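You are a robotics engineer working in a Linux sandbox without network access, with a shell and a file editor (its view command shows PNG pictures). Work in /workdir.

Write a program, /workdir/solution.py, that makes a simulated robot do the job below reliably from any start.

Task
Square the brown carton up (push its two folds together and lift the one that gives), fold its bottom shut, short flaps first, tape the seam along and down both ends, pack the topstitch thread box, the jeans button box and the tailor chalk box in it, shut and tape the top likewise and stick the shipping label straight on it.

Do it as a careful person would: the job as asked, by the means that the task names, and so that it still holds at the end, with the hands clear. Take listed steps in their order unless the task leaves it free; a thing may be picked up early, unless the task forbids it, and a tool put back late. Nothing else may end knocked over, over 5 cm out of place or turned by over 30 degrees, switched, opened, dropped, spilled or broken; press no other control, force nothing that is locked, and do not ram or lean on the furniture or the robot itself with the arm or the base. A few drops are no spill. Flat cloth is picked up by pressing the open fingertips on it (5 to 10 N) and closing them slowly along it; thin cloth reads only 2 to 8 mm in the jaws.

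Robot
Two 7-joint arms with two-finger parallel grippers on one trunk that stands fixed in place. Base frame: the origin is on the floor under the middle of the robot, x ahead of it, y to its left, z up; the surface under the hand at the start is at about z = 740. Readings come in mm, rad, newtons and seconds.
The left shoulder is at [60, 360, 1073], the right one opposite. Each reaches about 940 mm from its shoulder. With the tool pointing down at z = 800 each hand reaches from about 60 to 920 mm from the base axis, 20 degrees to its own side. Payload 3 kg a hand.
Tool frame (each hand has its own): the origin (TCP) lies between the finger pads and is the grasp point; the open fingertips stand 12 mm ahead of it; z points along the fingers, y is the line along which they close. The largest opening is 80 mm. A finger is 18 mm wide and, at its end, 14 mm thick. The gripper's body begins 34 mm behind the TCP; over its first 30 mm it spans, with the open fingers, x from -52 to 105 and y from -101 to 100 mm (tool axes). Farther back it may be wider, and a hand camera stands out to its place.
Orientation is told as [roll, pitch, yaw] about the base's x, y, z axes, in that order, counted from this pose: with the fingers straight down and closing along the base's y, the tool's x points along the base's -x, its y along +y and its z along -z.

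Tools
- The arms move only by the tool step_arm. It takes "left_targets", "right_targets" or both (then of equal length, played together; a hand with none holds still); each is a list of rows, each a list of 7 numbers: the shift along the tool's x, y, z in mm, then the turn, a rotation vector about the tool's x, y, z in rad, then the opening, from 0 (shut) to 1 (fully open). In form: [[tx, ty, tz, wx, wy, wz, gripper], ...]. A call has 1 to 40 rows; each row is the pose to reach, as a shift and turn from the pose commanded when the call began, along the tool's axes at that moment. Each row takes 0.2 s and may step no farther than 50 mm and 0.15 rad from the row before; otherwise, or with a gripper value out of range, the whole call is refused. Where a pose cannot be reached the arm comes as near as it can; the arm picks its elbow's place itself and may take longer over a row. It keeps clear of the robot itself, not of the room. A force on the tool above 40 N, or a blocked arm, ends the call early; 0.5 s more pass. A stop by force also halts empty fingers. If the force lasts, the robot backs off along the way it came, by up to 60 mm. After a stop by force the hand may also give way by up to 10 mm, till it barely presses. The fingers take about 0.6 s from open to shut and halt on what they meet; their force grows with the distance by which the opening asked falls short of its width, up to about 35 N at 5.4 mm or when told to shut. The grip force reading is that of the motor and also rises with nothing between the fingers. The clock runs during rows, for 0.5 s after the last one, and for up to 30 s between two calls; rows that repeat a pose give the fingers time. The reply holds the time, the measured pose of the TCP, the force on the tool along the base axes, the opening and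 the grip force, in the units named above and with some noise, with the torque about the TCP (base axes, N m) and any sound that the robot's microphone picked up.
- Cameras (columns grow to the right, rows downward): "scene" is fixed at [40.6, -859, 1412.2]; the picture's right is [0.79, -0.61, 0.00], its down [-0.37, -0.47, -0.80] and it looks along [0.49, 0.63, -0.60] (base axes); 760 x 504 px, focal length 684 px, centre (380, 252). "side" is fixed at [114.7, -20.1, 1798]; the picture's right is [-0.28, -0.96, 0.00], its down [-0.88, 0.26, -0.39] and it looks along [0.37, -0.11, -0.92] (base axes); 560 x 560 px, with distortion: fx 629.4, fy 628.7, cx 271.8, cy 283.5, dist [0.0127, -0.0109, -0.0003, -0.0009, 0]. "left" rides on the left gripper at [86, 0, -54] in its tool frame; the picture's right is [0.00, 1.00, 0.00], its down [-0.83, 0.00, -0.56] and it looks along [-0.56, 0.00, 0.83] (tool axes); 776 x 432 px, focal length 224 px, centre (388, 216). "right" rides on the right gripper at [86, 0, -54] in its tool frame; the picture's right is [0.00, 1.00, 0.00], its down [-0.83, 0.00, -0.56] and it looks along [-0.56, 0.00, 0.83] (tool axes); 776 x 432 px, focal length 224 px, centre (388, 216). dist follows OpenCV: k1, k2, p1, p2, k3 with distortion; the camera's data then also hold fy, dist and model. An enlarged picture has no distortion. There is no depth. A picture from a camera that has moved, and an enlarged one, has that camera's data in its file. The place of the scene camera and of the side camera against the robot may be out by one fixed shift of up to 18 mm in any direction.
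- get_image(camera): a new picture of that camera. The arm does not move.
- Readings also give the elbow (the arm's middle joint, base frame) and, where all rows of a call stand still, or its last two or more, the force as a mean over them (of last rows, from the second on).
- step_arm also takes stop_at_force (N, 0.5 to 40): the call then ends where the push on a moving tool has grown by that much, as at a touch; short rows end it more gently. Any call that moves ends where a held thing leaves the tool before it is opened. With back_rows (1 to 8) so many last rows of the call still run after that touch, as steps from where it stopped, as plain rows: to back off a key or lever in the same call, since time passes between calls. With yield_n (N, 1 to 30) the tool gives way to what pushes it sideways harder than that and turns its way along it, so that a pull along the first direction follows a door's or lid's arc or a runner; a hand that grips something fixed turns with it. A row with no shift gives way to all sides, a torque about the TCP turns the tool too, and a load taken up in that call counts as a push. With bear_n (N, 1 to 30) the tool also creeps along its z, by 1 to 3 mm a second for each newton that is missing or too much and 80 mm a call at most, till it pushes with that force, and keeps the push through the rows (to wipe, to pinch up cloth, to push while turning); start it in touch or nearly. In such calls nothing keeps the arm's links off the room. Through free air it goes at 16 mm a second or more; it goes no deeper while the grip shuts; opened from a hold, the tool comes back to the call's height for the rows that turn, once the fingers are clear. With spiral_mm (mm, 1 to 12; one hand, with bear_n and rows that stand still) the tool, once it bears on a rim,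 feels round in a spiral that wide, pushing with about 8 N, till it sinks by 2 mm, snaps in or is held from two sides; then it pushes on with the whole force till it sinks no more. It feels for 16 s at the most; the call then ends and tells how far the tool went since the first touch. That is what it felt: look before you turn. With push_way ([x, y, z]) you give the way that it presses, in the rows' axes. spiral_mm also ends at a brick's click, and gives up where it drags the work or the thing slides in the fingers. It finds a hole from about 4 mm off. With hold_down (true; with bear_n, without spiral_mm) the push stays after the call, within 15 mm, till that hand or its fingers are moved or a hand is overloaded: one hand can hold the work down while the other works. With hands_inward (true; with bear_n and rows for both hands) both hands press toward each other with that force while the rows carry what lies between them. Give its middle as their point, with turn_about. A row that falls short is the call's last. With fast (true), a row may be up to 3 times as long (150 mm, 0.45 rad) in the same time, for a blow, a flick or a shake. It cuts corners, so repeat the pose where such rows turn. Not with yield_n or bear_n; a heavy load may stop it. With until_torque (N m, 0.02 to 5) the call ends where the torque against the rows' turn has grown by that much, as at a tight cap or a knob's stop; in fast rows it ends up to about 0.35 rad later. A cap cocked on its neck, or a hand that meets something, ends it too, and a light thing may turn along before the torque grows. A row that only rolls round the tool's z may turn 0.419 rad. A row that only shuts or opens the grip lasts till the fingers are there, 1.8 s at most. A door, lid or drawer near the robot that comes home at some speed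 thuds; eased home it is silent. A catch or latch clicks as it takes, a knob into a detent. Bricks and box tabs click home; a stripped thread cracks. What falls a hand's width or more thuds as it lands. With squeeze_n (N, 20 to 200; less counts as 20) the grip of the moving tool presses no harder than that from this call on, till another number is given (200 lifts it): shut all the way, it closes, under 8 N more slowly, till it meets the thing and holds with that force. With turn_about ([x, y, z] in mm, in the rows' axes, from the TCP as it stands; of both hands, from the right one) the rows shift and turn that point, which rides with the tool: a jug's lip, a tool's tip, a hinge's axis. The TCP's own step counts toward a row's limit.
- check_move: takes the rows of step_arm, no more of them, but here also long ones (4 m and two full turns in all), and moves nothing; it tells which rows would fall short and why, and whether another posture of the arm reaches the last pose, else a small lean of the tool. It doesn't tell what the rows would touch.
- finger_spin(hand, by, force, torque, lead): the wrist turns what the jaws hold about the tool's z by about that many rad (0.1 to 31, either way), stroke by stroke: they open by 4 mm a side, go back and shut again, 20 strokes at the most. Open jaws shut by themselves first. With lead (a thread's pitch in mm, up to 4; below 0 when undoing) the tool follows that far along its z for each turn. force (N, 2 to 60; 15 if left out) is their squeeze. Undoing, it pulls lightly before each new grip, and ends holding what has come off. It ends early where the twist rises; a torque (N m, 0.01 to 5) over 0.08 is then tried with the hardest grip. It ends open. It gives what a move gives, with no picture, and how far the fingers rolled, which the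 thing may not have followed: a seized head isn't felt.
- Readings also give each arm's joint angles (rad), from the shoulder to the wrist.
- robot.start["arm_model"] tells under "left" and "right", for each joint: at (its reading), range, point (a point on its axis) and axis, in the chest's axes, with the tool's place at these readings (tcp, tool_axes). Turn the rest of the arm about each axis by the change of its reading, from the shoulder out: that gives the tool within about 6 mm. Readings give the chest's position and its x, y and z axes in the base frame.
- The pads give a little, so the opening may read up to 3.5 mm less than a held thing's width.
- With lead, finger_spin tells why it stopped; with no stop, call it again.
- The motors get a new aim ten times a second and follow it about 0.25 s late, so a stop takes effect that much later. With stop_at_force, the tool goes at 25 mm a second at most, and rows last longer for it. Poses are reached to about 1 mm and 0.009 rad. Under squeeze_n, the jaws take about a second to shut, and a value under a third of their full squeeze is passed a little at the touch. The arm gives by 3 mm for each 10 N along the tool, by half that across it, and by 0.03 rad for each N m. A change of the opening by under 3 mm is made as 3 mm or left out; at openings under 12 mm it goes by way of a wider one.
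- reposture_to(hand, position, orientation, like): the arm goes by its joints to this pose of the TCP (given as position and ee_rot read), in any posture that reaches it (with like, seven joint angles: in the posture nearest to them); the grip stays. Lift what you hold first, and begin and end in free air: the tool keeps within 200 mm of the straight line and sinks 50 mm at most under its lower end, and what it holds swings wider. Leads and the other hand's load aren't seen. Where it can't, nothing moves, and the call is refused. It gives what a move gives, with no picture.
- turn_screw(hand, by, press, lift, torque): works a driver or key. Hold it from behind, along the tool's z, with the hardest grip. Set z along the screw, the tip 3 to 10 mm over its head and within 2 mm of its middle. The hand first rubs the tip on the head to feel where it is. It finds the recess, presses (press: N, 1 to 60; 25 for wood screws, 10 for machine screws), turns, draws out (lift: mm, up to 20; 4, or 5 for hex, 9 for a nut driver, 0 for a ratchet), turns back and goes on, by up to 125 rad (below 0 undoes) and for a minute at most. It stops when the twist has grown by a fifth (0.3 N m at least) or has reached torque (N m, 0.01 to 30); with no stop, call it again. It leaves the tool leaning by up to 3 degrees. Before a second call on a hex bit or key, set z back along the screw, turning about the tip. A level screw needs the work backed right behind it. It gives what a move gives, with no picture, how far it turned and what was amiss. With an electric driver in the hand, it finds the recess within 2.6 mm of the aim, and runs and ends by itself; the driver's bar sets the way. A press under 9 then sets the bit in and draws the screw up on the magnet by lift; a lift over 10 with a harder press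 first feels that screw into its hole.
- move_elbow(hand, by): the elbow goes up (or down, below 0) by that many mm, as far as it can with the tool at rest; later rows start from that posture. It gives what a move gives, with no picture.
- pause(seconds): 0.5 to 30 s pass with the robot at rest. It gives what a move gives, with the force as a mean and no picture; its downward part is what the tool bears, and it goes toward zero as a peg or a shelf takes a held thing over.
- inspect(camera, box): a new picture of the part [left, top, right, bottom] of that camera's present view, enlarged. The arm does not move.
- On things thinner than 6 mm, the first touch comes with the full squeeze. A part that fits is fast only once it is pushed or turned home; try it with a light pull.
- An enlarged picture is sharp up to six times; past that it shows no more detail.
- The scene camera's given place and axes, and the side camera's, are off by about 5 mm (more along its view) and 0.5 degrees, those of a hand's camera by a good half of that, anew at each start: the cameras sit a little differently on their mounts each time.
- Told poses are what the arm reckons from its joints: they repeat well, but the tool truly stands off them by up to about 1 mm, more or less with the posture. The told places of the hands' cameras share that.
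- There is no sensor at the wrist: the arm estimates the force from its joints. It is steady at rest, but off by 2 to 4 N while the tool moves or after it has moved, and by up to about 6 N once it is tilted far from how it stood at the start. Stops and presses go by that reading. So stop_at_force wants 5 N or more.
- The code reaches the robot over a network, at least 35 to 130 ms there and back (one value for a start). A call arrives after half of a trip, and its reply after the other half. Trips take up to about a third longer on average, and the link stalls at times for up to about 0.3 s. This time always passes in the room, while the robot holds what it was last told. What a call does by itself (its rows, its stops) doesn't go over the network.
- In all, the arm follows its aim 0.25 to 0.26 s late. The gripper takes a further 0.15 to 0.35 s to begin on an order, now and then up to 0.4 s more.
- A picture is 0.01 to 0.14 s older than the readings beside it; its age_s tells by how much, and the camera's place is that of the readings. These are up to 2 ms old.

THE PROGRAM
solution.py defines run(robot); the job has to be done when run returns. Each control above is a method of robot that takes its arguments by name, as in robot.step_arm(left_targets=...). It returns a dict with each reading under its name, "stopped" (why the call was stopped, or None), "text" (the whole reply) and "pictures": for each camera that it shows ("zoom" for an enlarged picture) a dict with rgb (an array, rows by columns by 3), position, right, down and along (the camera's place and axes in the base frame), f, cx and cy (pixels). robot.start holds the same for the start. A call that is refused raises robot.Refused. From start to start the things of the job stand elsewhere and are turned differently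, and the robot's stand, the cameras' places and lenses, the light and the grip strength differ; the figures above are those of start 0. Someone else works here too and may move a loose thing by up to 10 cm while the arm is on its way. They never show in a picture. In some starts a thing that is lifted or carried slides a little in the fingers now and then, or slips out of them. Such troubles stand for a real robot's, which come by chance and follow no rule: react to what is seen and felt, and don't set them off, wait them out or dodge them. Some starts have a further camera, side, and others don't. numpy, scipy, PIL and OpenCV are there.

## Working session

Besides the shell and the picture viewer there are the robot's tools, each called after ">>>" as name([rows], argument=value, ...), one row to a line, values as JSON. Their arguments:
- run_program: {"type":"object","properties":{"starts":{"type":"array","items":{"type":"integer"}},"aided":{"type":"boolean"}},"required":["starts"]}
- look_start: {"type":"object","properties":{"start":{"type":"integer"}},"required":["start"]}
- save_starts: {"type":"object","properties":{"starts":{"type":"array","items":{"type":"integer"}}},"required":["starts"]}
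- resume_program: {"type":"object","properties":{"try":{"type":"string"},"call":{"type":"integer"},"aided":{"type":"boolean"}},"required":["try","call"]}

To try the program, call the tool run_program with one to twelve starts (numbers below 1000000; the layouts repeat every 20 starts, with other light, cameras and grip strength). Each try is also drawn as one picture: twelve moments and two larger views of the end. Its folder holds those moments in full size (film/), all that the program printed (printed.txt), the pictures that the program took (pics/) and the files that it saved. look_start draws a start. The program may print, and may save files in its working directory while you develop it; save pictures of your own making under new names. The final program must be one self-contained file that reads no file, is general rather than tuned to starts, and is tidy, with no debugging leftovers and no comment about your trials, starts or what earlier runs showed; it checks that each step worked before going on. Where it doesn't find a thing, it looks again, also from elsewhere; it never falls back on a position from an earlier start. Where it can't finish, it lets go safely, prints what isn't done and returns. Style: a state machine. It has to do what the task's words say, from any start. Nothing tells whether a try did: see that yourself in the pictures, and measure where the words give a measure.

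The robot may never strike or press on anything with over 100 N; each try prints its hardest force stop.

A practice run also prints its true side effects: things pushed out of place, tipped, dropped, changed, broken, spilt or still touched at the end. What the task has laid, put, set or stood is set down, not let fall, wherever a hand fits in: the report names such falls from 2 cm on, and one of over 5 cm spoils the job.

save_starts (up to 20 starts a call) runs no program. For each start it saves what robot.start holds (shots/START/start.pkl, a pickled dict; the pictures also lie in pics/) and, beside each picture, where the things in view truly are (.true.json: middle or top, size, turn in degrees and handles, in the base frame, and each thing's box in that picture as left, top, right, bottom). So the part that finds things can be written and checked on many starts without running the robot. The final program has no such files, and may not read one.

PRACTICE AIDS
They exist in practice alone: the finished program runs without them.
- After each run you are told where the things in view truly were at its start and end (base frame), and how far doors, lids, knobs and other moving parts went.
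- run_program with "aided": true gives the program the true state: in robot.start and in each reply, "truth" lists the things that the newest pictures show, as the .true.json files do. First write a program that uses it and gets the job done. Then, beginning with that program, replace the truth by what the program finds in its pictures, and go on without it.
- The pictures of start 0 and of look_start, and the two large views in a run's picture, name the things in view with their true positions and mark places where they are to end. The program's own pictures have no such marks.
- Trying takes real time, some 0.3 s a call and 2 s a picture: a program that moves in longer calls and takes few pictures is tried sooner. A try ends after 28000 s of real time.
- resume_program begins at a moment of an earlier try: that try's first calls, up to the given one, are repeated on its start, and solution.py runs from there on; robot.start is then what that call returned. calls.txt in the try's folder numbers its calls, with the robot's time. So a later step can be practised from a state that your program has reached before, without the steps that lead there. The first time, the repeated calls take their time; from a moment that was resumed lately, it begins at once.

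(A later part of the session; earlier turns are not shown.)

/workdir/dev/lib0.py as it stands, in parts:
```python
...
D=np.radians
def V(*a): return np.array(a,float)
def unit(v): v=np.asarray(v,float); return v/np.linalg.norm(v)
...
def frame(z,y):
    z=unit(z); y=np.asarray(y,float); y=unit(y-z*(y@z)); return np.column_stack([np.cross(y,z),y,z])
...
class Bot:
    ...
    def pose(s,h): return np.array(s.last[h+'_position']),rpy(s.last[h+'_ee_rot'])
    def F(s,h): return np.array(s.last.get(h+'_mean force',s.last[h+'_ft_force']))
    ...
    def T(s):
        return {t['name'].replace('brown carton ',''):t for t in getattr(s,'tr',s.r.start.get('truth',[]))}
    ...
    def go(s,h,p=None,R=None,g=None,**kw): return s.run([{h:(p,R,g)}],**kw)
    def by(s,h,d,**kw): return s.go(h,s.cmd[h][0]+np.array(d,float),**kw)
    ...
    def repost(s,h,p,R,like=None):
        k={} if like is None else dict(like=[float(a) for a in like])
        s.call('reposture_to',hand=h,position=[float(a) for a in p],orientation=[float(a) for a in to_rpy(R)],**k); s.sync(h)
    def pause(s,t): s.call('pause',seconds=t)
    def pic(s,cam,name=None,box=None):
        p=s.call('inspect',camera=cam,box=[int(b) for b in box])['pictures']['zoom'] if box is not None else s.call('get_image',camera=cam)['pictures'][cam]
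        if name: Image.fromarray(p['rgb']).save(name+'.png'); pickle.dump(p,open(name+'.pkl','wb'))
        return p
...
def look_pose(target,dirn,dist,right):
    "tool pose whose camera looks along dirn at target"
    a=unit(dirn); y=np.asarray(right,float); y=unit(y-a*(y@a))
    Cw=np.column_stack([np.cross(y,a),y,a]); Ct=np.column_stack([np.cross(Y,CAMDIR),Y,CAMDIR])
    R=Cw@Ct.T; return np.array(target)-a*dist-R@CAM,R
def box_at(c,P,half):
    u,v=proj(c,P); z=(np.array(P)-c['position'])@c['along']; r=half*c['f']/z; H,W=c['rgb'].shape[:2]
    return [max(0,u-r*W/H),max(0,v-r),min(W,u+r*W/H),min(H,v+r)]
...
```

>>> run_program(starts=[7], aided=true)

```text
start 7: the program ran to its end; ended at 24 s after 11 calls; force stops 0; side effects: kit gun is still touched; picture: runs/007_start7/film.png
truly, at the start (base frame, mm): brown carton middle [485.0, -200.0, 742.0], turned -90.0 degrees; topstitch thread box middle [515.0, 164.0, 757.0], turned 78.0 degrees; brown carton inside top [440.0, -200.0, 818.0], turned -90.0 degrees; jeans button box middle [348.0, -5.0, 755.0], turned -48.0 degrees; tailor chalk box middle [327.0, 236.0, 752.0], turned 91.0 degrees; shipping label middle [595.0, 80.0, 815.0], turned -90.0 degrees; label feeder middle [621.0, 80.0, 777.0], turned -90.0 degrees; brown carton back top flap middle [574.0, -350.0, 751.0], turned to 0.0 degrees (shut 90.0, open 0.0); brown carton front top flap middle [574.0, -200.0, 742.0], turned to 0.0 degrees (shut 90.0, open 0.0); brown carton left top flap middle [570.0, -165.0, 748.0], turned to 0.0 degrees (shut 90.0, open 0.0); brown carton back wall middle [485.0, -350.0, 751.0], turned to 178.0 degrees (shut 90.0, open 0.0); carton leaflet middle [814.0, -250.0, 873.0], turned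 -90.0 degrees; brown carton right top flap middle [570.0, -385.0, 744.0], turned to -0.0 degrees (shut 90.0, open 0.0); brown carton left wall middle [485.0, -165.0, 748.0], turned to 2.0 degrees (shut 90.0, open 0.0); brown carton right wall middle [485.0, -385.0, 744.0], turned to 2.0 degrees (shut 90.0, open 0.0); brown carton back bottom flap middle [396.0, -350.0, 751.0], turned to 0.0 degrees (shut 90.0, open 0.0)
truly, at the end (base frame, mm): brown carton middle [485.0, -200.0, 742.0], turned -90.0 degrees; topstitch thread box middle [515.0, 164.0, 757.0], turned 78.0 degrees; brown carton inside top [440.0, -200.0, 818.0], turned -90.0 degrees; jeans button box middle [348.0, -5.0, 755.0], turned -48.0 degrees; tailor chalk box middle [327.0, 236.0, 752.0], turned 91.0 degrees; shipping label middle [595.0, 80.0, 815.0], turned -90.0 degrees; red tape gun middle [479.0, -575.0, 974.0], turned -90.0 degrees; label feeder middle [621.0, 80.0, 777.0], turned -90.0 degrees; brown carton right top flap middle [570.0, -385.0, 744.0], turned to -0.0 degrees (shut 90.0, open 0.0); brown carton back wall middle [485.0, -350.0, 751.0], turned to 178.0 degrees (shut 90.0, open 0.0); brown carton back bottom flap middle [396.0, -350.0, 751.0], turned to 0.0 degrees (shut 90.0, open 0.0); brown carton back top flap middle [574.0, -350.0, 751.0], turned to 0.0 degrees (shut 90.0, open 0.0); brown carton left top flap middle [570.0, -165.0, 748.0], turned to 0.0 degrees (shut 90.0, open 0.0); brown carton left wall middle [485.0, -165.0, 748.0], turned to 2.0 degrees (shut 90.0, open 0.0); brown carton front top flap middle [574.0, -200.0, 742.0], turned to 0.0 degrees (shut 90.0, open 0.0); brown carton front bottom flap middle [396.0, -200.0, 742.0], turned to 0.0 degrees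 (shut 90.0, open 0.0)
truly, parts that move: brown carton back top flap turns from 90 (shut) to 0 (open) degrees: 0 at the start, 0 to 0 on the way, 0 at the end; brown carton front top flap turns from 90 (shut) to 0 (open) degrees: 0 at the start, 0 to 0 on the way, 0 at the end; brown carton left top flap turns from 90 (shut) to 0 (open) degrees: 0 at the start, 0 to 0 on the way, 0 at the end; brown carton back wall turns from 90 (shut) to 0 (open) degrees: 178 at the start, 178 to 178 on the way, 178 at the end; brown carton right top flap turns from 90 (shut) to 0 (open) degrees: -0 at the start, -0 to -0 on the way, -0 at the end; brown carton left wall turns from 90 (shut) to 0 (open) degrees: 2 at the start, 2 to 2 on the way, 2 at the end; brown carton right wall turns from 90 (shut) to 0 (open) degrees: 2 at the start, 2 to 2 on the way, 2 at the end; brown carton back bottom flap turns from 90 (shut) to 0 (open) degrees: 0 at the start, 0 to 0 on the way, 0 at the end
[1] t=3 at | L [ 631.   130.  1016.1] [1.8 0.4 1.1] 80 R [ 424.1 -594.5  768.5] [0.4 0.6 0.4] 44 | [485.0, -200.0, 742.0] -90.0 0 bbf=0 btf=0 bw=178 fbf=0 ltf=0 rbf=-0 rtf=-0 rw=2
     [469.0, -571.0, 769.0] 10.0 0 [[380.0, -604.0, 769.0]] [-0.02, 0.1, -0.18] 0.1 [-0.342, 0.384, -0.168, 2.569, 0.319, 0.208, -0.983]
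[2] t=5 shut | L [ 631.   129.7 1016.1] [1.6 0.2 1.2] 80 R [ 423.9 -594.5  768.5] [0.5 0.5 0.3] 22 | [485.0, -200.0, 742.0] -90.0 0 bbf=0 btf=0 bw=178 fbf=0 ltf=0 rbf=-0 rtf=-0 rw=2
     [469.0, -569.0, 769.0] 10.0 0 [[380.0, -602.0, 769.0]] [-0.18, 0.41, -0.18] 34.9 [-0.339, 0.382, -0.169, 2.571, 0.316, 0.204, -0.979]
[4] t=9 lift | L [ 631.1  129.7 1016.1] [ 0.7 -0.7  1.2] 80 R [ 424.5 -595.2  808.6] [ 0.9  0.8 -4.6] 22 | [485.0, -200.0, 742.0] -90.0 0 bbf=0 btf=0 bw=178 fbf=0 ltf=0 rbf=-0 rtf=-0 rw=2
     [469.0, -570.0, 809.0] 10.0 0 [[380.0, -603.0, 809.0]] [-0.15, 0.5, -0.13] 34.9 [-0.274, 0.255, -0.257, 2.602, 0.223, 0.3, -0.909]
[7] t=13 lift | L [ 631.   129.6 1016.1] [-0.3  1.6  0.1] 80 R [ 424.6 -595.  1009. ] [ 0.4  0.4 -6.1] 22 | [485.0, -200.0, 742.0] -90.0 0 bbf=0 btf=0 bw=178 ftf=0 ltf=0 lw=2 rbf=-0
     [470.0, -569.0, 1010.0] 10.0 0 [[381.0, -602.0, 1009.0]] [-0.13, 0.35, -0.15] 34.3 [-0.257, -0.274, -0.312, 2.527, -0.106, 0.878, -0.665]
[0.37, -0.38, -1.05, 2.85, 2.4, 1.0, -0.46] 0.18689105594477962 [  13.9 -454.9 1382. ]
[-0.05, -0.24, -0.59, 2.87, 2.43, 1.12, -0.33] 0.16574281575214922 [  47.6 -405.4 1396.1]
[-0.64, -0.21, 0.03, 2.89, 2.47, 1.2, -0.24] 0.15076812349705904 [  73.2 -367.  1399.2]
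[2.84, 0.22, 2.81, 2.88, 2.45, 1.16, -0.29] 0.02480524838004383 [  59.7 -387.5 1398.4]
[1.4, 1.62, -1.29, 2.96, -2.85, 1.57, 1.04] 0.010453985659540699 [ 192.8  -63.9 1035.3]
[-1.75, -1.61, 1.85, 2.96, -2.85, 1.57, 1.04] 0.007879086826738213 [ 193.1  -63.9 1036.5]
[10] t=24 up | L [ 631.1  129.6 1016.1] [ 0.   0.6 -1.2] 80 R [ 479.5 -535.7 1008.4] [-1.   1.1 -3.1] 22 | [485.0, -200.0, 742.0] -90.0 0 bbf=0 btf=0 bw=178 fbf=0 ftf=0 ltf=0 lw=2 rbf=-0
     [479.0, -575.0, 974.0] -90.0 90 [[479.0, -513.0, 1046.0]] [0.52, 0.31, -0.66] 34.2 [-0.103, -0.236, -0.539, 2.875, 2.438, 1.129, -0.325]
22.69450330734253
```

```bash
cd /workdir; dev/mont 's?'
```

```text
/workdir/runs/007_start7 2
```

View /workdir/v/a.png

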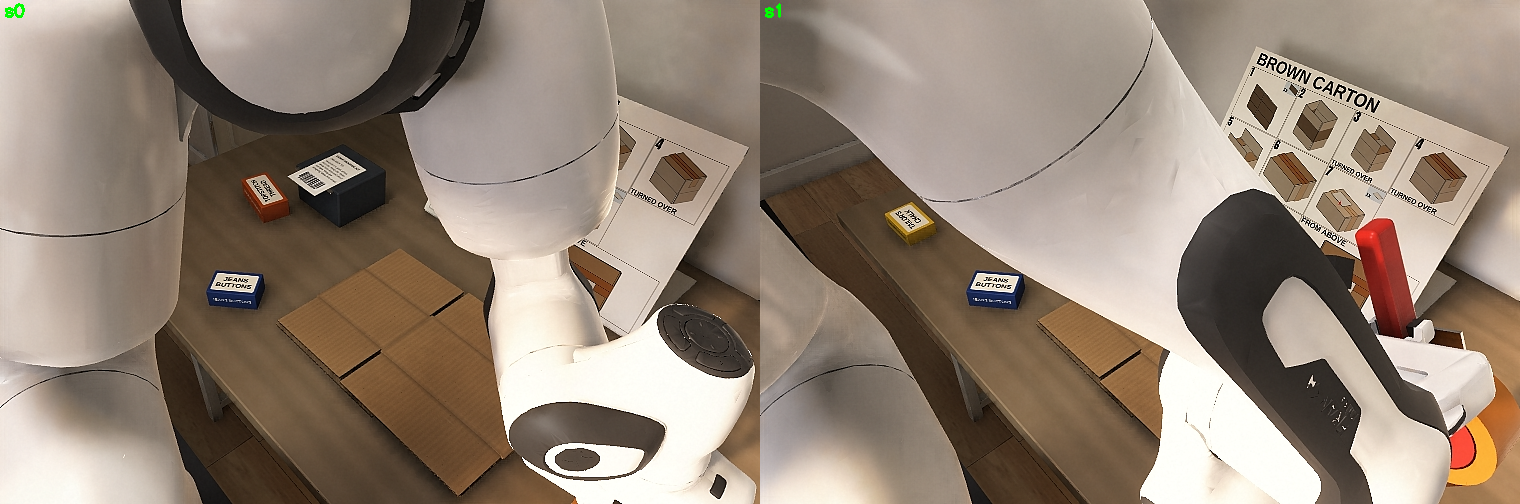

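```bash
cd /workdir; cat > dev/gunf.py <<'E'
def gun_pose(roller,axis,lean,ga=-48):
    "tool pose; axis = tool z; lean>0: handle leans toward travel direction"
    zg=-unit(axis); a0=-Z; n0=np.cross(zg,a0); t=-n0
    a=-(Z*np.cos(D(lean))+t*np.sin(D(lean))); n=np.cross(zg,a)
    return roller+a*(ga-139)+n*(33.5),frame(axis,n)
def gs(b,t):
    G=b.T().get('red tape gun',{}); p,R=b.pose('right'); s=''
    if G: s=(R.T@(np.array(G['centre'])-p),R.T@(np.array(G['handles'][0])-p))
    print('[%d]'%b.n,t,'roller',p+R@V(-187,-33.5,0),'F',b.F('right'),b.last['right_ft_torque'],b.last['right_grip_width'],*s)
E
cat dev/gunf.py > dev/e5.py; cat >> dev/e5.py <<'E'
def run(robot):
    b=Bot(robot); t0=time.time()
    tg=V(480,-600,780); p,R=look_pose(tg,V(-0.5,-1,-0.45),290,V(-1,0.5,0)); print(p)
    b.repost('left',p+Z*60,R); b.go('left',p)
    q=b.pic('left','l0'); bx=box_at(q,tg,75)
    def st(name,y,z,lean,**k):
        b.go('right',*gun_pose(V(480,y,z),X,lean),**k); b.pause(0.6); gs(b,name); 
    st('a',-650,770,30)
    st('touch',-650,740,30,stop_at_force=6,v=2); b.pic('left','t0',bx)
    z=b.cmd['right'][0][2]-gun_pose(V(0,0,0),X,30)[0][2]-1; print(z)
    st('b',-630,z,30,v=4); b.pic('left','t1',bx)
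    st('c',-590,z,30,v=4); b.pic('left','t2',bx)
    st('d',-570,z+20,30,v=4); b.pic('left','t3',bx)
    st('e',-570,z+40,0,v=4); b.pic('left','t4',bx)
    st('f',-570,z+40,-30,v=4); b.pic('left','t5',bx)
    print(time.time()-t0)
E
dev/mk e5.py
```

```text
(no output)
```

>>> resume_program(try="007_start7", call=10, aided=true)

```text
start 7: the program crashed; ended at 24 s after 1 calls; force stops 0; side effects: kit gun is still touched; picture: runs/008_start7/film.png
truly, at the start (base frame, mm): brown carton middle [485.0, -200.0, 742.0], turned -90.0 degrees; topstitch thread box middle [515.0, 164.0, 757.0], turned 78.0 degrees; brown carton inside top [440.0, -200.0, 818.0], turned -90.0 degrees; jeans button box middle [348.0, -5.0, 755.0], turned -48.0 degrees; tailor chalk box middle [327.0, 236.0, 752.0], turned 91.0 degrees; shipping label middle [595.0, 80.0, 815.0], turned -90.0 degrees; label feeder middle [621.0, 80.0, 777.0], turned -90.0 degrees; brown carton back top flap middle [574.0, -350.0, 751.0], turned to 0.0 degrees (shut 90.0, open 0.0); brown carton front top flap middle [574.0, -200.0, 742.0], turned to 0.0 degrees (shut 90.0, open 0.0); brown carton left top flap middle [570.0, -165.0, 748.0], turned to 0.0 degrees (shut 90.0, open 0.0); brown carton back wall middle [485.0, -350.0, 751.0], turned to 178.0 degrees (shut 90.0, open 0.0); carton leaflet middle [814.0, -250.0, 873.0], turned -90.0 degrees; brown carton right top flap middle [570.0, -385.0, 744.0], turned to -0.0 degrees (shut 90.0, open 0.0); brown carton left wall middle [485.0, -165.0, 748.0], turned to 2.0 degrees (shut 90.0, open 0.0); brown carton right wall middle [485.0, -385.0, 744.0], turned to 2.0 degrees (shut 90.0, open 0.0); brown carton back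 bottom flap middle [396.0, -350.0, 751.0], turned to 0.0 degrees (shut 90.0, open 0.0)
truly, at the end (base frame, mm): brown carton middle [485.0, -200.0, 742.0], turned -90.0 degrees; topstitch thread box middle [515.0, 164.0, 757.0], turned 78.0 degrees; brown carton inside top [440.0, -200.0, 818.0], turned -90.0 degrees; jeans button box middle [348.0, -5.0, 755.0], turned -48.0 degrees; tailor chalk box middle [327.0, 236.0, 752.0], turned 91.0 degrees; shipping label middle [595.0, 80.0, 815.0], turned -90.0 degrees; red tape gun middle [479.0, -575.0, 974.0], turned -90.0 degrees; label feeder middle [621.0, 80.0, 777.0], turned -90.0 degrees; brown carton right top flap middle [570.0, -385.0, 744.0], turned to -0.0 degrees (shut 90.0, open 0.0); brown carton back wall middle [485.0, -350.0, 751.0], turned to 178.0 degrees (shut 90.0, open 0.0); brown carton back bottom flap middle [396.0, -350.0, 751.0], turned to 0.0 degrees (shut 90.0, open 0.0); brown carton back top flap middle [574.0, -350.0, 751.0], turned to 0.0 degrees (shut 90.0, open 0.0); brown carton left top flap middle [570.0, -165.0, 748.0], turned to 0.0 degrees (shut 90.0, open 0.0); brown carton left wall middle [485.0, -165.0, 748.0], turned to 2.0 degrees (shut 90.0, open 0.0); brown carton front top flap middle [574.0, -200.0, 742.0], turned to 0.0 degrees (shut 90.0, open 0.0); brown carton front bottom flap middle [396.0, -200.0, 742.0], turned to 0.0 degrees (shut 90.0, open 0.0)
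truly, parts that move: brown carton back top flap turns from 90 (shut) to 0 (open) degrees: 0 at the start, 0 to 0 on the way, 0 at the end; brown carton front top flap turns from 90 (shut) to 0 (open) degrees: 0 at the start, 0 to 0 on the way, 0 at the end; brown carton left top flap turns from 90 (shut) to 0 (open) degrees: 0 at the start, 0 to 0 on the way, 0 at the end; brown carton back wall turns from 90 (shut) to 0 (open) degrees: 178 at the start, 178 to 178 on the way, 178 at the end; brown carton right top flap turns from 90 (shut) to 0 (open) degrees: -0 at the start, -0 to -0 on the way, -0 at the end; brown carton left wall turns from 90 (shut) to 0 (open) degrees: 2 at the start, 2 to 2 on the way, 2 at the end; brown carton right wall turns from 90 (shut) to 0 (open) degrees: 2 at the start, 2 to 2 on the way, 2 at the end; brown carton back bottom flap turns from 90 (shut) to 0 (open) degrees: 0 at the start, 0 to 0 on the way, 0 at the end
[ 568.5 -423.   815.8]
Traceback (most recent call last):
  File "solution.py", line 141, in run
    b.repost('left',p+Z*60,R); b.go('left',p)
    ~~~~~~~~^^^^^^^^^^^^^^^^^
  File "solution.py", line 76, in repost
    s.call('reposture_to',hand=h,position=[float(a) for a in p],orientation=[float(a) for a in to_rpy(R)],**k); s.sync(h)
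    ~~~~~~^^^^^^^^^^^^^^^^^^^^^^^^^^^^^^^^^^^^^^^^^^^^^^^^^^^^^^^^^^^^^^^^^^^^^^^^^^^^^^^^^^^^^^^^^^^^^^^^^^^^
  File "solution.py", line 26, in call
    r=getattr(s.r,name)(**k); s.n+=1
Refused: it found no way there; nothing moved
```

```bash
cd /workdir; dev/mont 'l0' 't?'
```

```text
Traceback (most recent call last):
  File "/workdir/dev/mont", line 16, in <module>
    H=max(i.shape[0] for i in ims); ims=[np.vstack([i,np.zeros((H-i.shape[0],W,3),'uint8')]) for i in ims]
ValueError: max() iterable argument is empty
```

View /workdir/v/a.png

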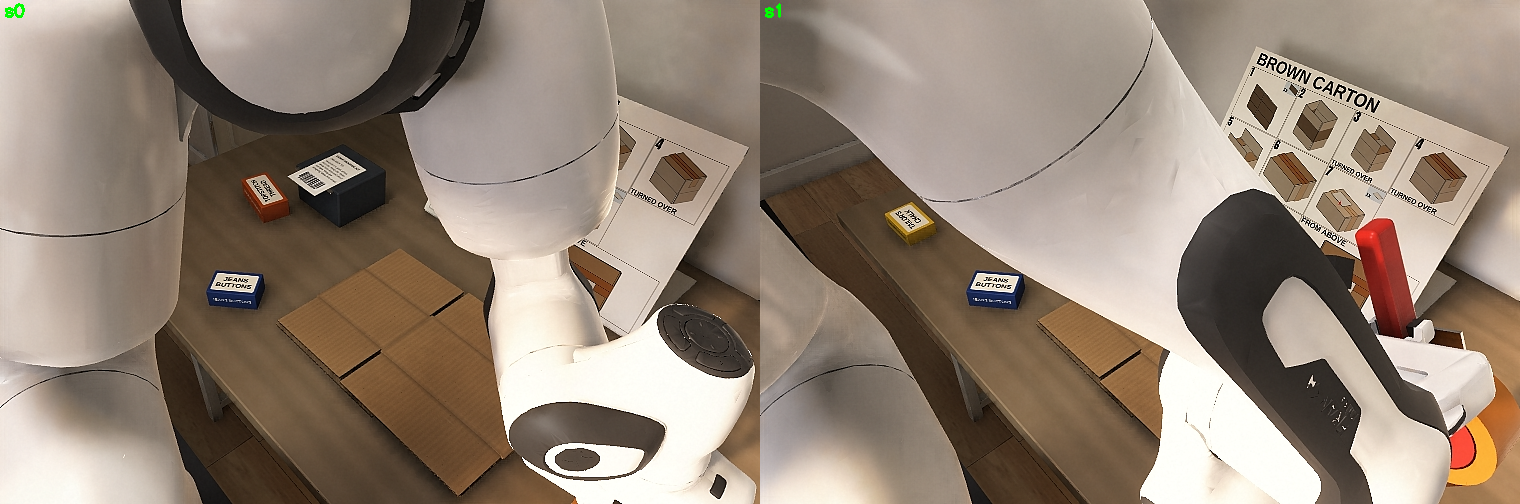

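```bash
cd /workdir; sed -i 's/look_pose(tg,V(-0.5,-1,-0.45),290,V(-1,0.5,0))/look_pose(tg,V(-0.35,-1,-0.42),400,V(1,-0.35,0))/; s/b.repost(.left.,p+Z\*60,R); /b.go("left",p+Z*100,R); /' dev/e5.py; dev/mk e5.py
```

```text
(no output)
```

>>> resume_program(try="007_start7", call=10, aided=true)

```text
start 7: the program ran to its end; ended at 62 s after 23 calls; force stops 0; side effects: kit gun is still touched; picture: runs/009_start7/film.png
truly, at the start (base frame, mm): brown carton middle [485.0, -200.0, 742.0], turned -90.0 degrees; topstitch thread box middle [515.0, 164.0, 757.0], turned 78.0 degrees; brown carton inside top [440.0, -200.0, 818.0], turned -90.0 degrees; jeans button box middle [348.0, -5.0, 755.0], turned -48.0 degrees; tailor chalk box middle [327.0, 236.0, 752.0], turned 91.0 degrees; shipping label middle [595.0, 80.0, 815.0], turned -90.0 degrees; label feeder middle [621.0, 80.0, 777.0], turned -90.0 degrees; brown carton back top flap middle [574.0, -350.0, 751.0], turned to 0.0 degrees (shut 90.0, open 0.0); brown carton front top flap middle [574.0, -200.0, 742.0], turned to 0.0 degrees (shut 90.0, open 0.0); brown carton left top flap middle [570.0, -165.0, 748.0], turned to 0.0 degrees (shut 90.0, open 0.0); brown carton back wall middle [485.0, -350.0, 751.0], turned to 178.0 degrees (shut 90.0, open 0.0); carton leaflet middle [814.0, -250.0, 873.0], turned -90.0 degrees; brown carton right top flap middle [570.0, -385.0, 744.0], turned to -0.0 degrees (shut 90.0, open 0.0); brown carton left wall middle [485.0, -165.0, 748.0], turned to 2.0 degrees (shut 90.0, open 0.0); brown carton right wall middle [485.0, -385.0, 744.0], turned to 2.0 degrees (shut 90.0, open 0.0); brown carton back bottom flap middle [396.0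, -350.0, 751.0], turned to 0.0 degrees (shut 90.0, open 0.0)
truly, at the end (base frame, mm): topstitch thread box middle [515.0, 164.0, 757.0], turned 78.0 degrees; brown carton inside top [440.0, -200.0, 818.0], turned -90.0 degrees; jeans button box middle [348.0, -5.0, 755.0], turned -48.0 degrees; tailor chalk box middle [327.0, 236.0, 752.0], turned 91.0 degrees; shipping label middle [595.0, 80.0, 815.0], turned -90.0 degrees; red tape gun middle [479.0, -683.0, 887.0], turned 90.0 degrees; brown carton back top flap middle [574.0, -350.0, 751.0], turned to 0.0 degrees (shut 90.0, open 0.0); brown carton back wall middle [485.0, -350.0, 751.0], turned to 178.0 degrees (shut 90.0, open 0.0); brown carton right wall middle [485.0, -385.0, 744.0], turned to 2.0 degrees (shut 90.0, open 0.0); brown carton front top flap middle [574.0, -200.0, 742.0], turned to 0.0 degrees (shut 90.0, open 0.0); brown carton left top flap middle [570.0, -165.0, 748.0], turned to 0.0 degrees (shut 90.0, open 0.0); brown carton back bottom flap middle [396.0, -350.0, 751.0], turned to 0.0 degrees (shut 90.0, open 0.0); brown carton left wall middle [485.0, -165.0, 748.0], turned to 2.0 degrees (shut 90.0, open 0.0); brown carton right bottom flap middle [400.0, -385.0, 744.0], turned to -0.0 degrees (shut 90.0, open 0.0); carton leaflet middle [814.0, -250.0, 873.0], turned -90.0 degrees; brown carton front bottom flap middle [396.0, -200.0, 742.0], turned to 0.0 degrees (shut 90.0, open 0.0)
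truly, parts that move: brown carton back top flap turns from 90 (shut) to 0 (open) degrees: 0 at the start, 0 to 0 on the way, 0 at the end; brown carton front top flap turns from 90 (shut) to 0 (open) degrees: 0 at the start, 0 to 0 on the way, 0 at the end; brown carton left top flap turns from 90 (shut) to 0 (open) degrees: 0 at the start, 0 to 0 on the way, 0 at the end; brown carton back wall turns from 90 (shut) to 0 (open) degrees: 178 at the start, 178 to 178 on the way, 178 at the end; brown carton right top flap turns from 90 (shut) to 0 (open) degrees: -0 at the start, -0 to -0 on the way, -0 at the end; brown carton left wall turns from 90 (shut) to 0 (open) degrees: 2 at the start, 2 to 2 on the way, 2 at the end; brown carton right wall turns from 90 (shut) to 0 (open) degrees: 2 at the start, 2 to 2 on the way, 2 at the end; brown carton back bottom flap turns from 90 (shut) to 0 (open) degrees: 0 at the start, 0 to 0 on the way, 0 at the end
[ 569.3 -344.8  931. ]
  [1] left off by 16 mm 0.06 rad ['left hand out of reach, approached as far as the arm can: row 17 (row 17: the arm is stretched; short by 16.0 mm and 0.07 rad)', "left joints allow a turn about the tool's z of: [2.618, -3.142]"]
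  [1] ['left hand out of reach, approached as far as the arm can: row 17 (row 17: the arm is stretched; short by 16.0 mm and 0.07 rad)']
  [2] left off by 18 mm 0.06 rad ["left joints allow a turn about the tool's z of: [2.618, -3.316]"]
[5] a roller [ 479.4 -649.8  770. ] F [-0.8  1.4 -4.5] [0.47, 0.19, -0.59] 22.0 [-49.   17.5  -0.8] [44.3 -0.2 -1. ]
  [6] stopped: stopped in row 10 (right hand): the force on the tool changed by as much as was asked; the commanded pose now lies on the row's line, as far along as the tool got
[7] touch roller [ 480.2 -650.8  755.2] F [-1.6  1.9 -3.3] [0.31, 0.22, -0.77] 22.0 [-48.9  17.   -0.4] [44.5 -0.4 -0.7]
754.00324949231
[10] b roller [ 480.2 -630.2  755. ] F [-0.9  1.5  2.4] [0.13, 0.22, -0.56] 22.0 [-49.   17.5  -1. ] [44.4 -0.  -0.7]
[13] c roller [ 479.8 -590.6  755.1] F [ 0.4 -0.8  0.4] [0.22, 0.19, -0.44] 22.0 [-48.9  17.1  -0.6] [44.5 -0.4 -0.3]
[16] d roller [ 479.3 -568.5  772.9] F [ 0.  -0.1 -3.8] [0.4, 0.31, -0.48] 22.0 [-49.2  17.5  -0.3] [44.4  0.3 -1. ]
[19] e roller [ 479.2 -569.   793.5] F [-1.2  2.2 -4.8] [0.24, 0.19, -0.65] 22.0 [-49.2  16.6  -0.9] [44.7 -0.  -0.9]
[22] f roller [ 480.1 -569.5  793.3] F [ 0.2  2.2 -4.4] [0.09, 0.35, -0.69] 22.0 [-48.9  17.5  -1.1] [44.1  0.4 -0.2]
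48.67821979522705
```

```bash
cd /workdir; dev/mont 'l0' 't?'
```

```text
/workdir/runs/009_start7 7
```

View /workdir/v/a.png

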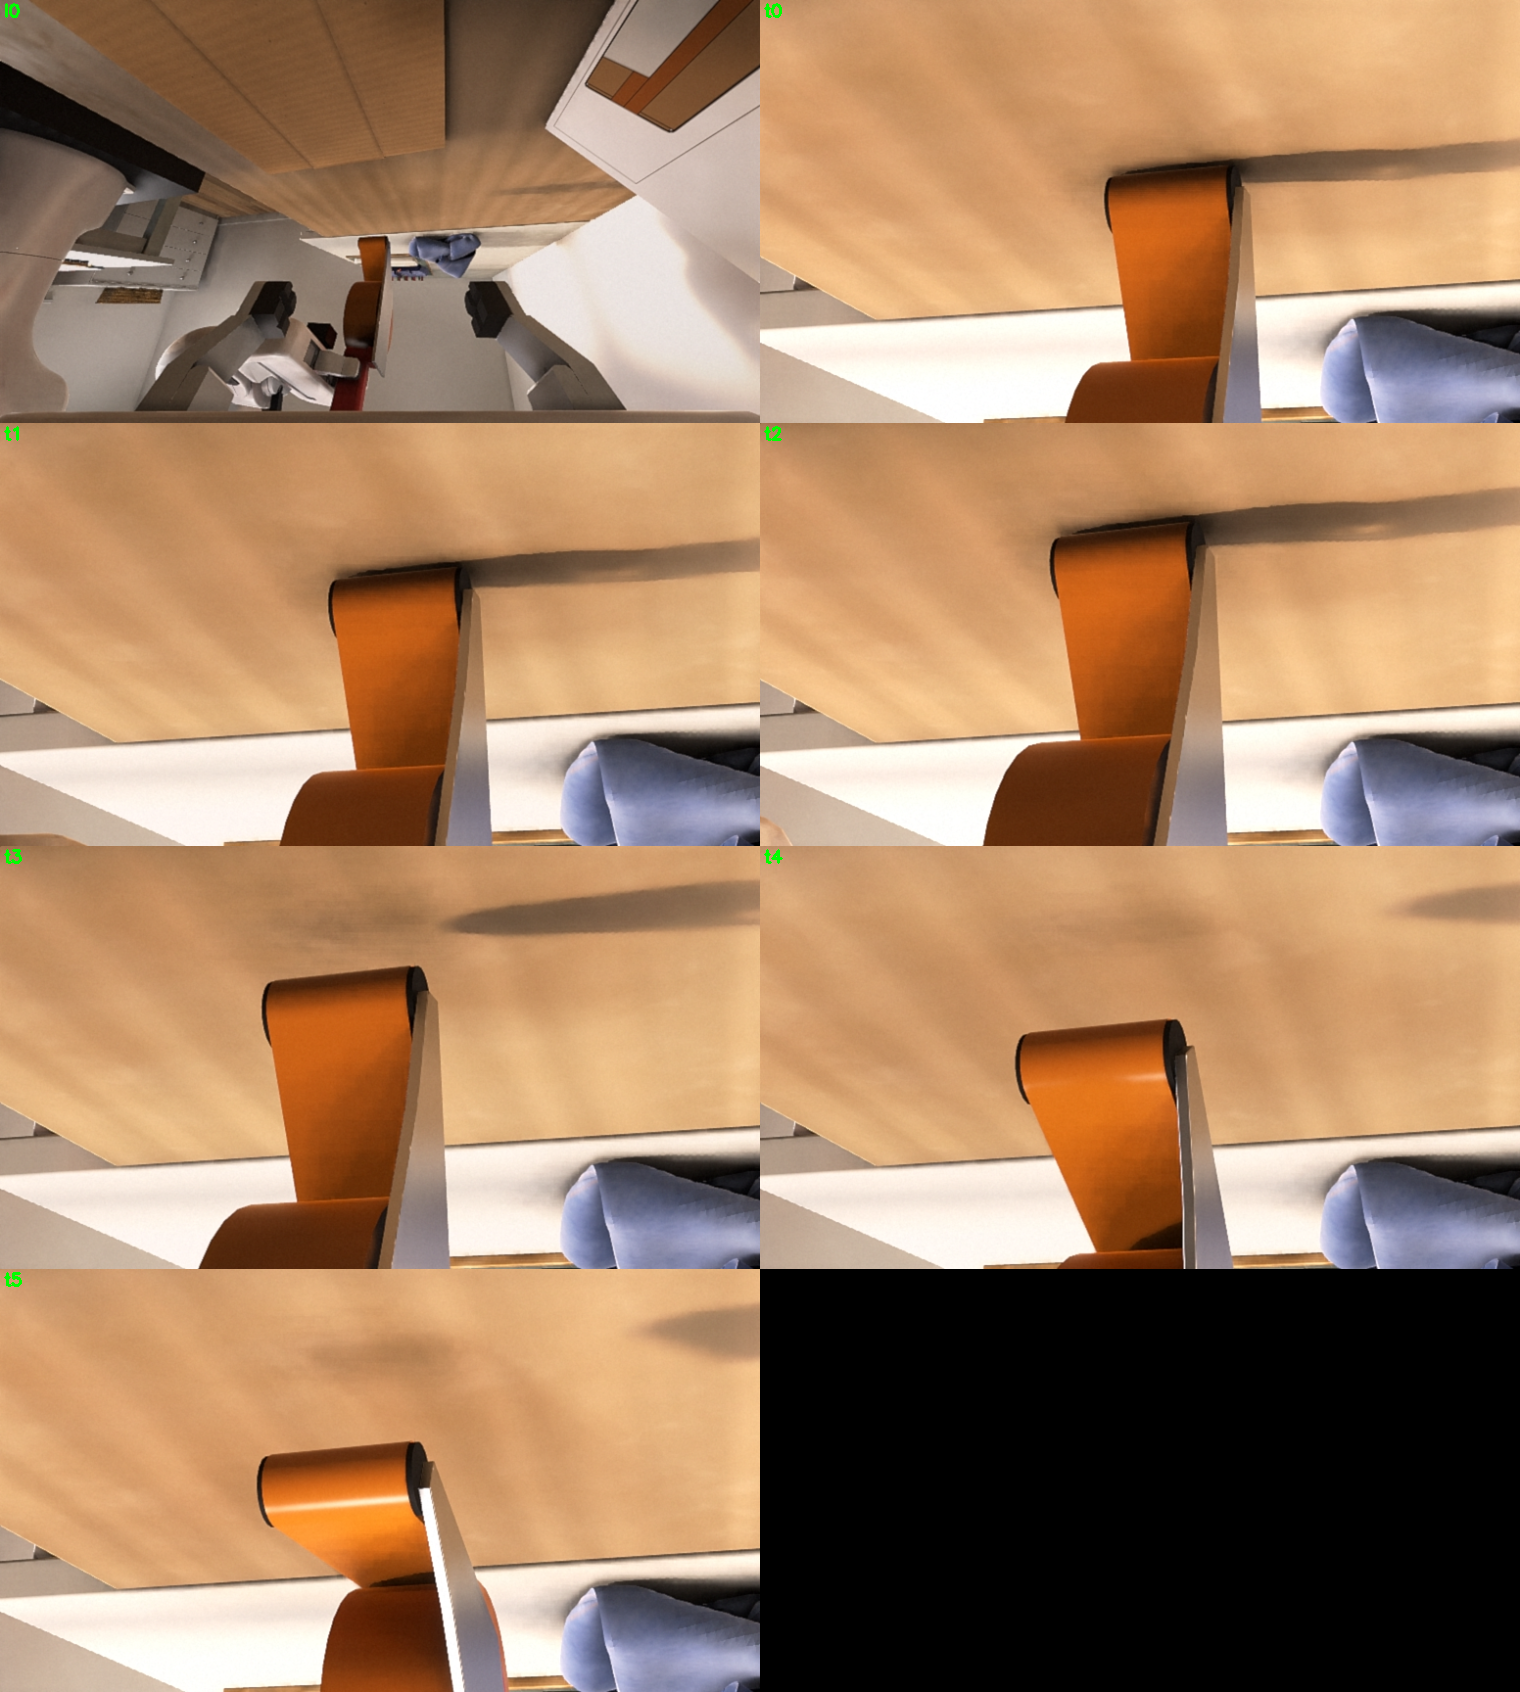

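```bash
cd /workdir; cat dev/gunf.py > dev/e5.py; cat >> dev/e5.py <<'E'
def run(robot):
    b=Bot(robot); t0=time.time()
    tg=V(485,-390,770); p,R=look_pose(tg,V(-0.6,-1,-0.45),300,V(1,-0.6,0)); print(p)
    b.go("left",p+Z*100,R); b.go('left',p)
    q=b.pic('left'); bx=box_at(q,tg,65)
    def st(name,y,z,lean,**k):
        b.go('right',*gun_pose(V(485,y,z),X,lean),**k); b.pause(0.6); gs(b,name); print('    ',b.T().get('brown carton',{}).get('centre'),[n for n in b.T() if 'tape' in n])
    st('a',-430,785,30)
    st('touch',-430,750,30,stop_at_force=6,v=2)
    z=b.cmd['right'][0][2]-gun_pose(V(0,0,0),X,30)[0][2]-2.5; print(z)
    st('press',-430,z,30,v=4); b.pic('left','t0',bx)
    st('b',-410,z,30,v=4); b.pic('left','t1',bx)
    st('c',-370,z,30,v=4); b.pic('left','t2',bx)
    st('d',-360,z+20,30,v=4); b.pic('left','t3',bx)
    st('e',-360,z+30,0,v=4); b.pic('left','t4',bx)
    st('f',-360,z+30,-30,v=4); b.pic('left','t5',bx)
    print(time.time()-t0)
E
dev/mk e5.py
```

```text
(no output)
```

>>> resume_program(try="007_start7", call=10, aided=true)

```text
start 7: the program ran to its end; ended at 65 s after 25 calls; force stops 0; side effects: kit gun is still touched; picture: runs/010_start7/film.png
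truly, at the start (base frame, mm): brown carton middle [485.0, -200.0, 742.0], turned -90.0 degrees; topstitch thread box middle [515.0, 164.0, 757.0], turned 78.0 degrees; brown carton inside top [440.0, -200.0, 818.0], turned -90.0 degrees; jeans button box middle [348.0, -5.0, 755.0], turned -48.0 degrees; tailor chalk box middle [327.0, 236.0, 752.0], turned 91.0 degrees; shipping label middle [595.0, 80.0, 815.0], turned -90.0 degrees; label feeder middle [621.0, 80.0, 777.0], turned -90.0 degrees; brown carton back top flap middle [574.0, -350.0, 751.0], turned to 0.0 degrees (shut 90.0, open 0.0); brown carton front top flap middle [574.0, -200.0, 742.0], turned to 0.0 degrees (shut 90.0, open 0.0); brown carton left top flap middle [570.0, -165.0, 748.0], turned to 0.0 degrees (shut 90.0, open 0.0); brown carton back wall middle [485.0, -350.0, 751.0], turned to 178.0 degrees (shut 90.0, open 0.0); carton leaflet middle [814.0, -250.0, 873.0], turned -90.0 degrees; brown carton right top flap middle [570.0, -385.0, 744.0], turned to -0.0 degrees (shut 90.0, open 0.0); brown carton left wall middle [485.0, -165.0, 748.0], turned to 2.0 degrees (shut 90.0, open 0.0); brown carton right wall middle [485.0, -385.0, 744.0], turned to 2.0 degrees (shut 90.0, open 0.0); brown carton back bottom flap middle [396.0, -350.0, 751.0], turned to 0.0 degrees (shut 90.0, open 0.0)
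truly, at the end (base frame, mm): topstitch thread box middle [515.0, 164.0, 757.0], turned 78.0 degrees; brown carton inside top [440.0, -200.0, 818.0], turned -90.0 degrees; jeans button box middle [348.0, -5.0, 755.0], turned -48.0 degrees; tailor chalk box middle [327.0, 236.0, 752.0], turned 91.0 degrees; shipping label middle [595.0, 80.0, 815.0], turned -90.0 degrees; red tape gun middle [484.0, -472.0, 884.0], turned 90.0 degrees; brown carton front top flap middle [574.0, -200.0, 742.0], turned to 0.0 degrees (shut 90.0, open 0.0); brown carton left top flap middle [570.0, -165.0, 748.0], turned to 0.0 degrees (shut 90.0, open 0.0); brown carton back top flap middle [574.0, -350.0, 751.0], turned to 0.0 degrees (shut 90.0, open 0.0); brown carton left wall middle [485.0, -165.0, 748.0], turned to 2.0 degrees (shut 90.0, open 0.0); brown carton back wall middle [485.0, -350.0, 751.0], turned to 178.0 degrees (shut 90.0, open 0.0); brown carton front bottom flap middle [396.0, -200.0, 742.0], turned to 0.0 degrees (shut 90.0, open 0.0); brown carton left bottom flap middle [400.0, -165.0, 748.0], turned to 0.0 degrees (shut 90.0, open 0.0); carton leaflet middle [814.0, -250.0, 873.0], turned -90.0 degrees; brown carton back bottom flap middle [396.0, -350.0, 751.0], turned to 0.0 degrees (shut 90.0, open 0.0); label feeder middle [621.0, 80.0, 777.0], turned -90.0 degrees
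truly, parts that move: brown carton back top flap turns from 90 (shut) to 0 (open) degrees: 0 at the start, 0 to 0 on the way, 0 at the end; brown carton front top flap turns from 90 (shut) to 0 (open) degrees: 0 at the start, 0 to 0 on the way, 0 at the end; brown carton left top flap turns from 90 (shut) to 0 (open) degrees: 0 at the start, 0 to 0 on the way, 0 at the end; brown carton back wall turns from 90 (shut) to 0 (open) degrees: 178 at the start, 178 to 178 on the way, 178 at the end; brown carton right top flap turns from 90 (shut) to 0 (open) degrees: -0 at the start, -0 to -0 on the way, 0 at the end; brown carton left wall turns from 90 (shut) to 0 (open) degrees: 2 at the start, 2 to 2 on the way, 2 at the end; brown carton right wall turns from 90 (shut) to 0 (open) degrees: 2 at the start, 2 to 2 on the way, 2 at the end; brown carton back bottom flap turns from 90 (shut) to 0 (open) degrees: 0 at the start, 0 to 0 on the way, 0 at the end
[ 576.8 -237.   882.5]
[5] a roller [ 484.7 -430.   785.4] F [-0.9  0.7 -3.7] [0.48, 0.24, -0.45] 22.0 [-49.2  16.9  -1.2] [44.1 -0.9 -1.3]
     None ['red tape gun']
  [6] stopped: stopped in row 14 (right hand): the force on the tool changed by as much as was asked; the commanded pose now lies on the row's line, as far along as the tool got
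[7] touch roller [ 485.7 -430.9  763.3] F [-1.2 -0.  -0.2] [0.32, 0.4, -0.46] 22.0 [-48.9  16.9  -0.5] [44.5 -0.5 -1.3]
     None ['red tape gun']
760.6032494923099
[9] press roller [ 485.7 -431.6  763.2] F [-0.1 -0.3  6.1] [-0.15, 0.43, -0.34] 21.8 [-49.4  16.6  -1.2] [44.7 -0.5 -1.1]
     None ['red tape gun']
[12] b roller [ 485.3 -413.7  763.6] F [ 0.1 -1.1  5.3] [-0.43, 0.25, -0.48] 21.8 [-48.6  16.9  -0.4] [44.7 -0.1 -0.6]
     None ['red tape gun']
[15] c roller [ 485.4 -375.   764.8] F [-0.3 -1.7  8.4] [-0.67, 0.37, -0.47] 21.8 [-49.   17.6  -1.3] [44.1 -0.1 -0.5]
     None ['red tape gun']
[18] d roller [ 484.9 -358.7  779.9] F [ 0.1  0.1 -5.7] [0.37, 0.05, -0.5] 22.0 [-48.6  16.8  -1.2] [45.  -0.2 -0.5]
     None ['red tape gun']
[21] e roller [ 485.1 -359.   790.6] F [ 0.3  1.6 -4.9] [0.34, 0.21, -0.59] 22.0 [-49.5  17.1  -1.2] [44.5 -0.1 -0.5]
     None ['red tape gun']
[24] f roller [ 485.1 -359.   790.1] F [-0.7  1.2 -3.4] [0.1, 0.39, -0.61] 22.0 [-49.   17.   -0.8] [44.  -0.1 -0.9]
     None ['red tape gun']
55.203986167907715
```

```bash
cd /workdir; dev/mont -w 600 't?'
```

```text
/workdir/runs/010_start7 6
```

View /workdir/v/a.png

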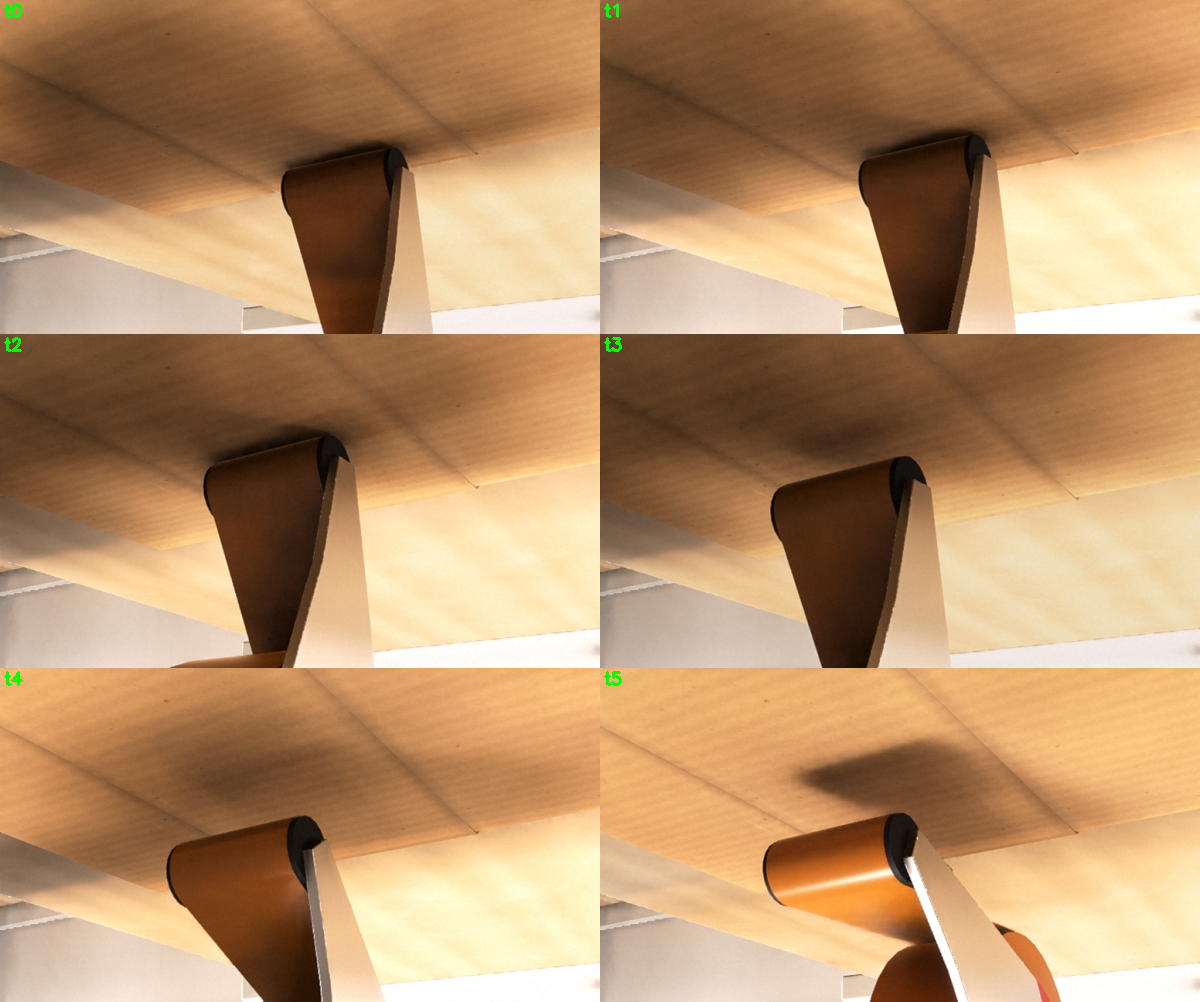

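```bash
cd /workdir; cat dev/gunf.py > dev/e5.py; cat >> dev/e5.py <<'E'
def run(robot):
    b=Bot(robot); t0=time.time()
    tg=V(485,-390,770); p,R=look_pose(tg,V(-0.45,-1,-0.7),430,V(1,-0.45,0)); print(p)
    b.go("left",p+Z*60,R)
    q=b.pic('left'); bx=box_at(q,tg,110)
    ax=[X]
    def st(name,x,y,z,lean,**k):
        b.go('right',*gun_pose(V(x,y,z),ax[0],lean),**k); b.pause(0.6); gs(b,name)
    st('a',485,-430,800,65)
    st('touch',485,-430,750,65,stop_at_force=6,v=3)
    z=b.cmd['right'][0][2]-gun_pose(V(0,0,0),X,65)[0][2]-5; print(z)
    st('press',485,-430,z,65,v=4)
    st('c',485,-370,z,65,v=4)
    st('d',485,-360,z+40,40,v=8); b.pic('left','t0',bx)
    b.by('left',V(0,200,50))
    ax[0]=Y
    st('a',500,-165,860,35,v=25,w=0.08)
    st('a',500,-165,775,35)
    st('touch',500,-165,750,35,stop_at_force=6,v=3)
    z=b.cmd['right'][0][2]-gun_pose(V(0,0,0),Y,35)[0][2]-3; print(z)
    st('press',500,-165,z,35,v=4); b.pic('left','t1',box_at(b.pic('left'),V(480,-165,770),100))
    st('c',420,-165,z,35,v=4)
    st('d',420,-165,z+30,35,v=8); b.pic('left','t2',box_at(b.pic('left'),V(480,-165,770),100)); b.pic('scene','t3')
    print(time.time()-t0)
E
dev/mk e5.py
```

```text
(no output)
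```

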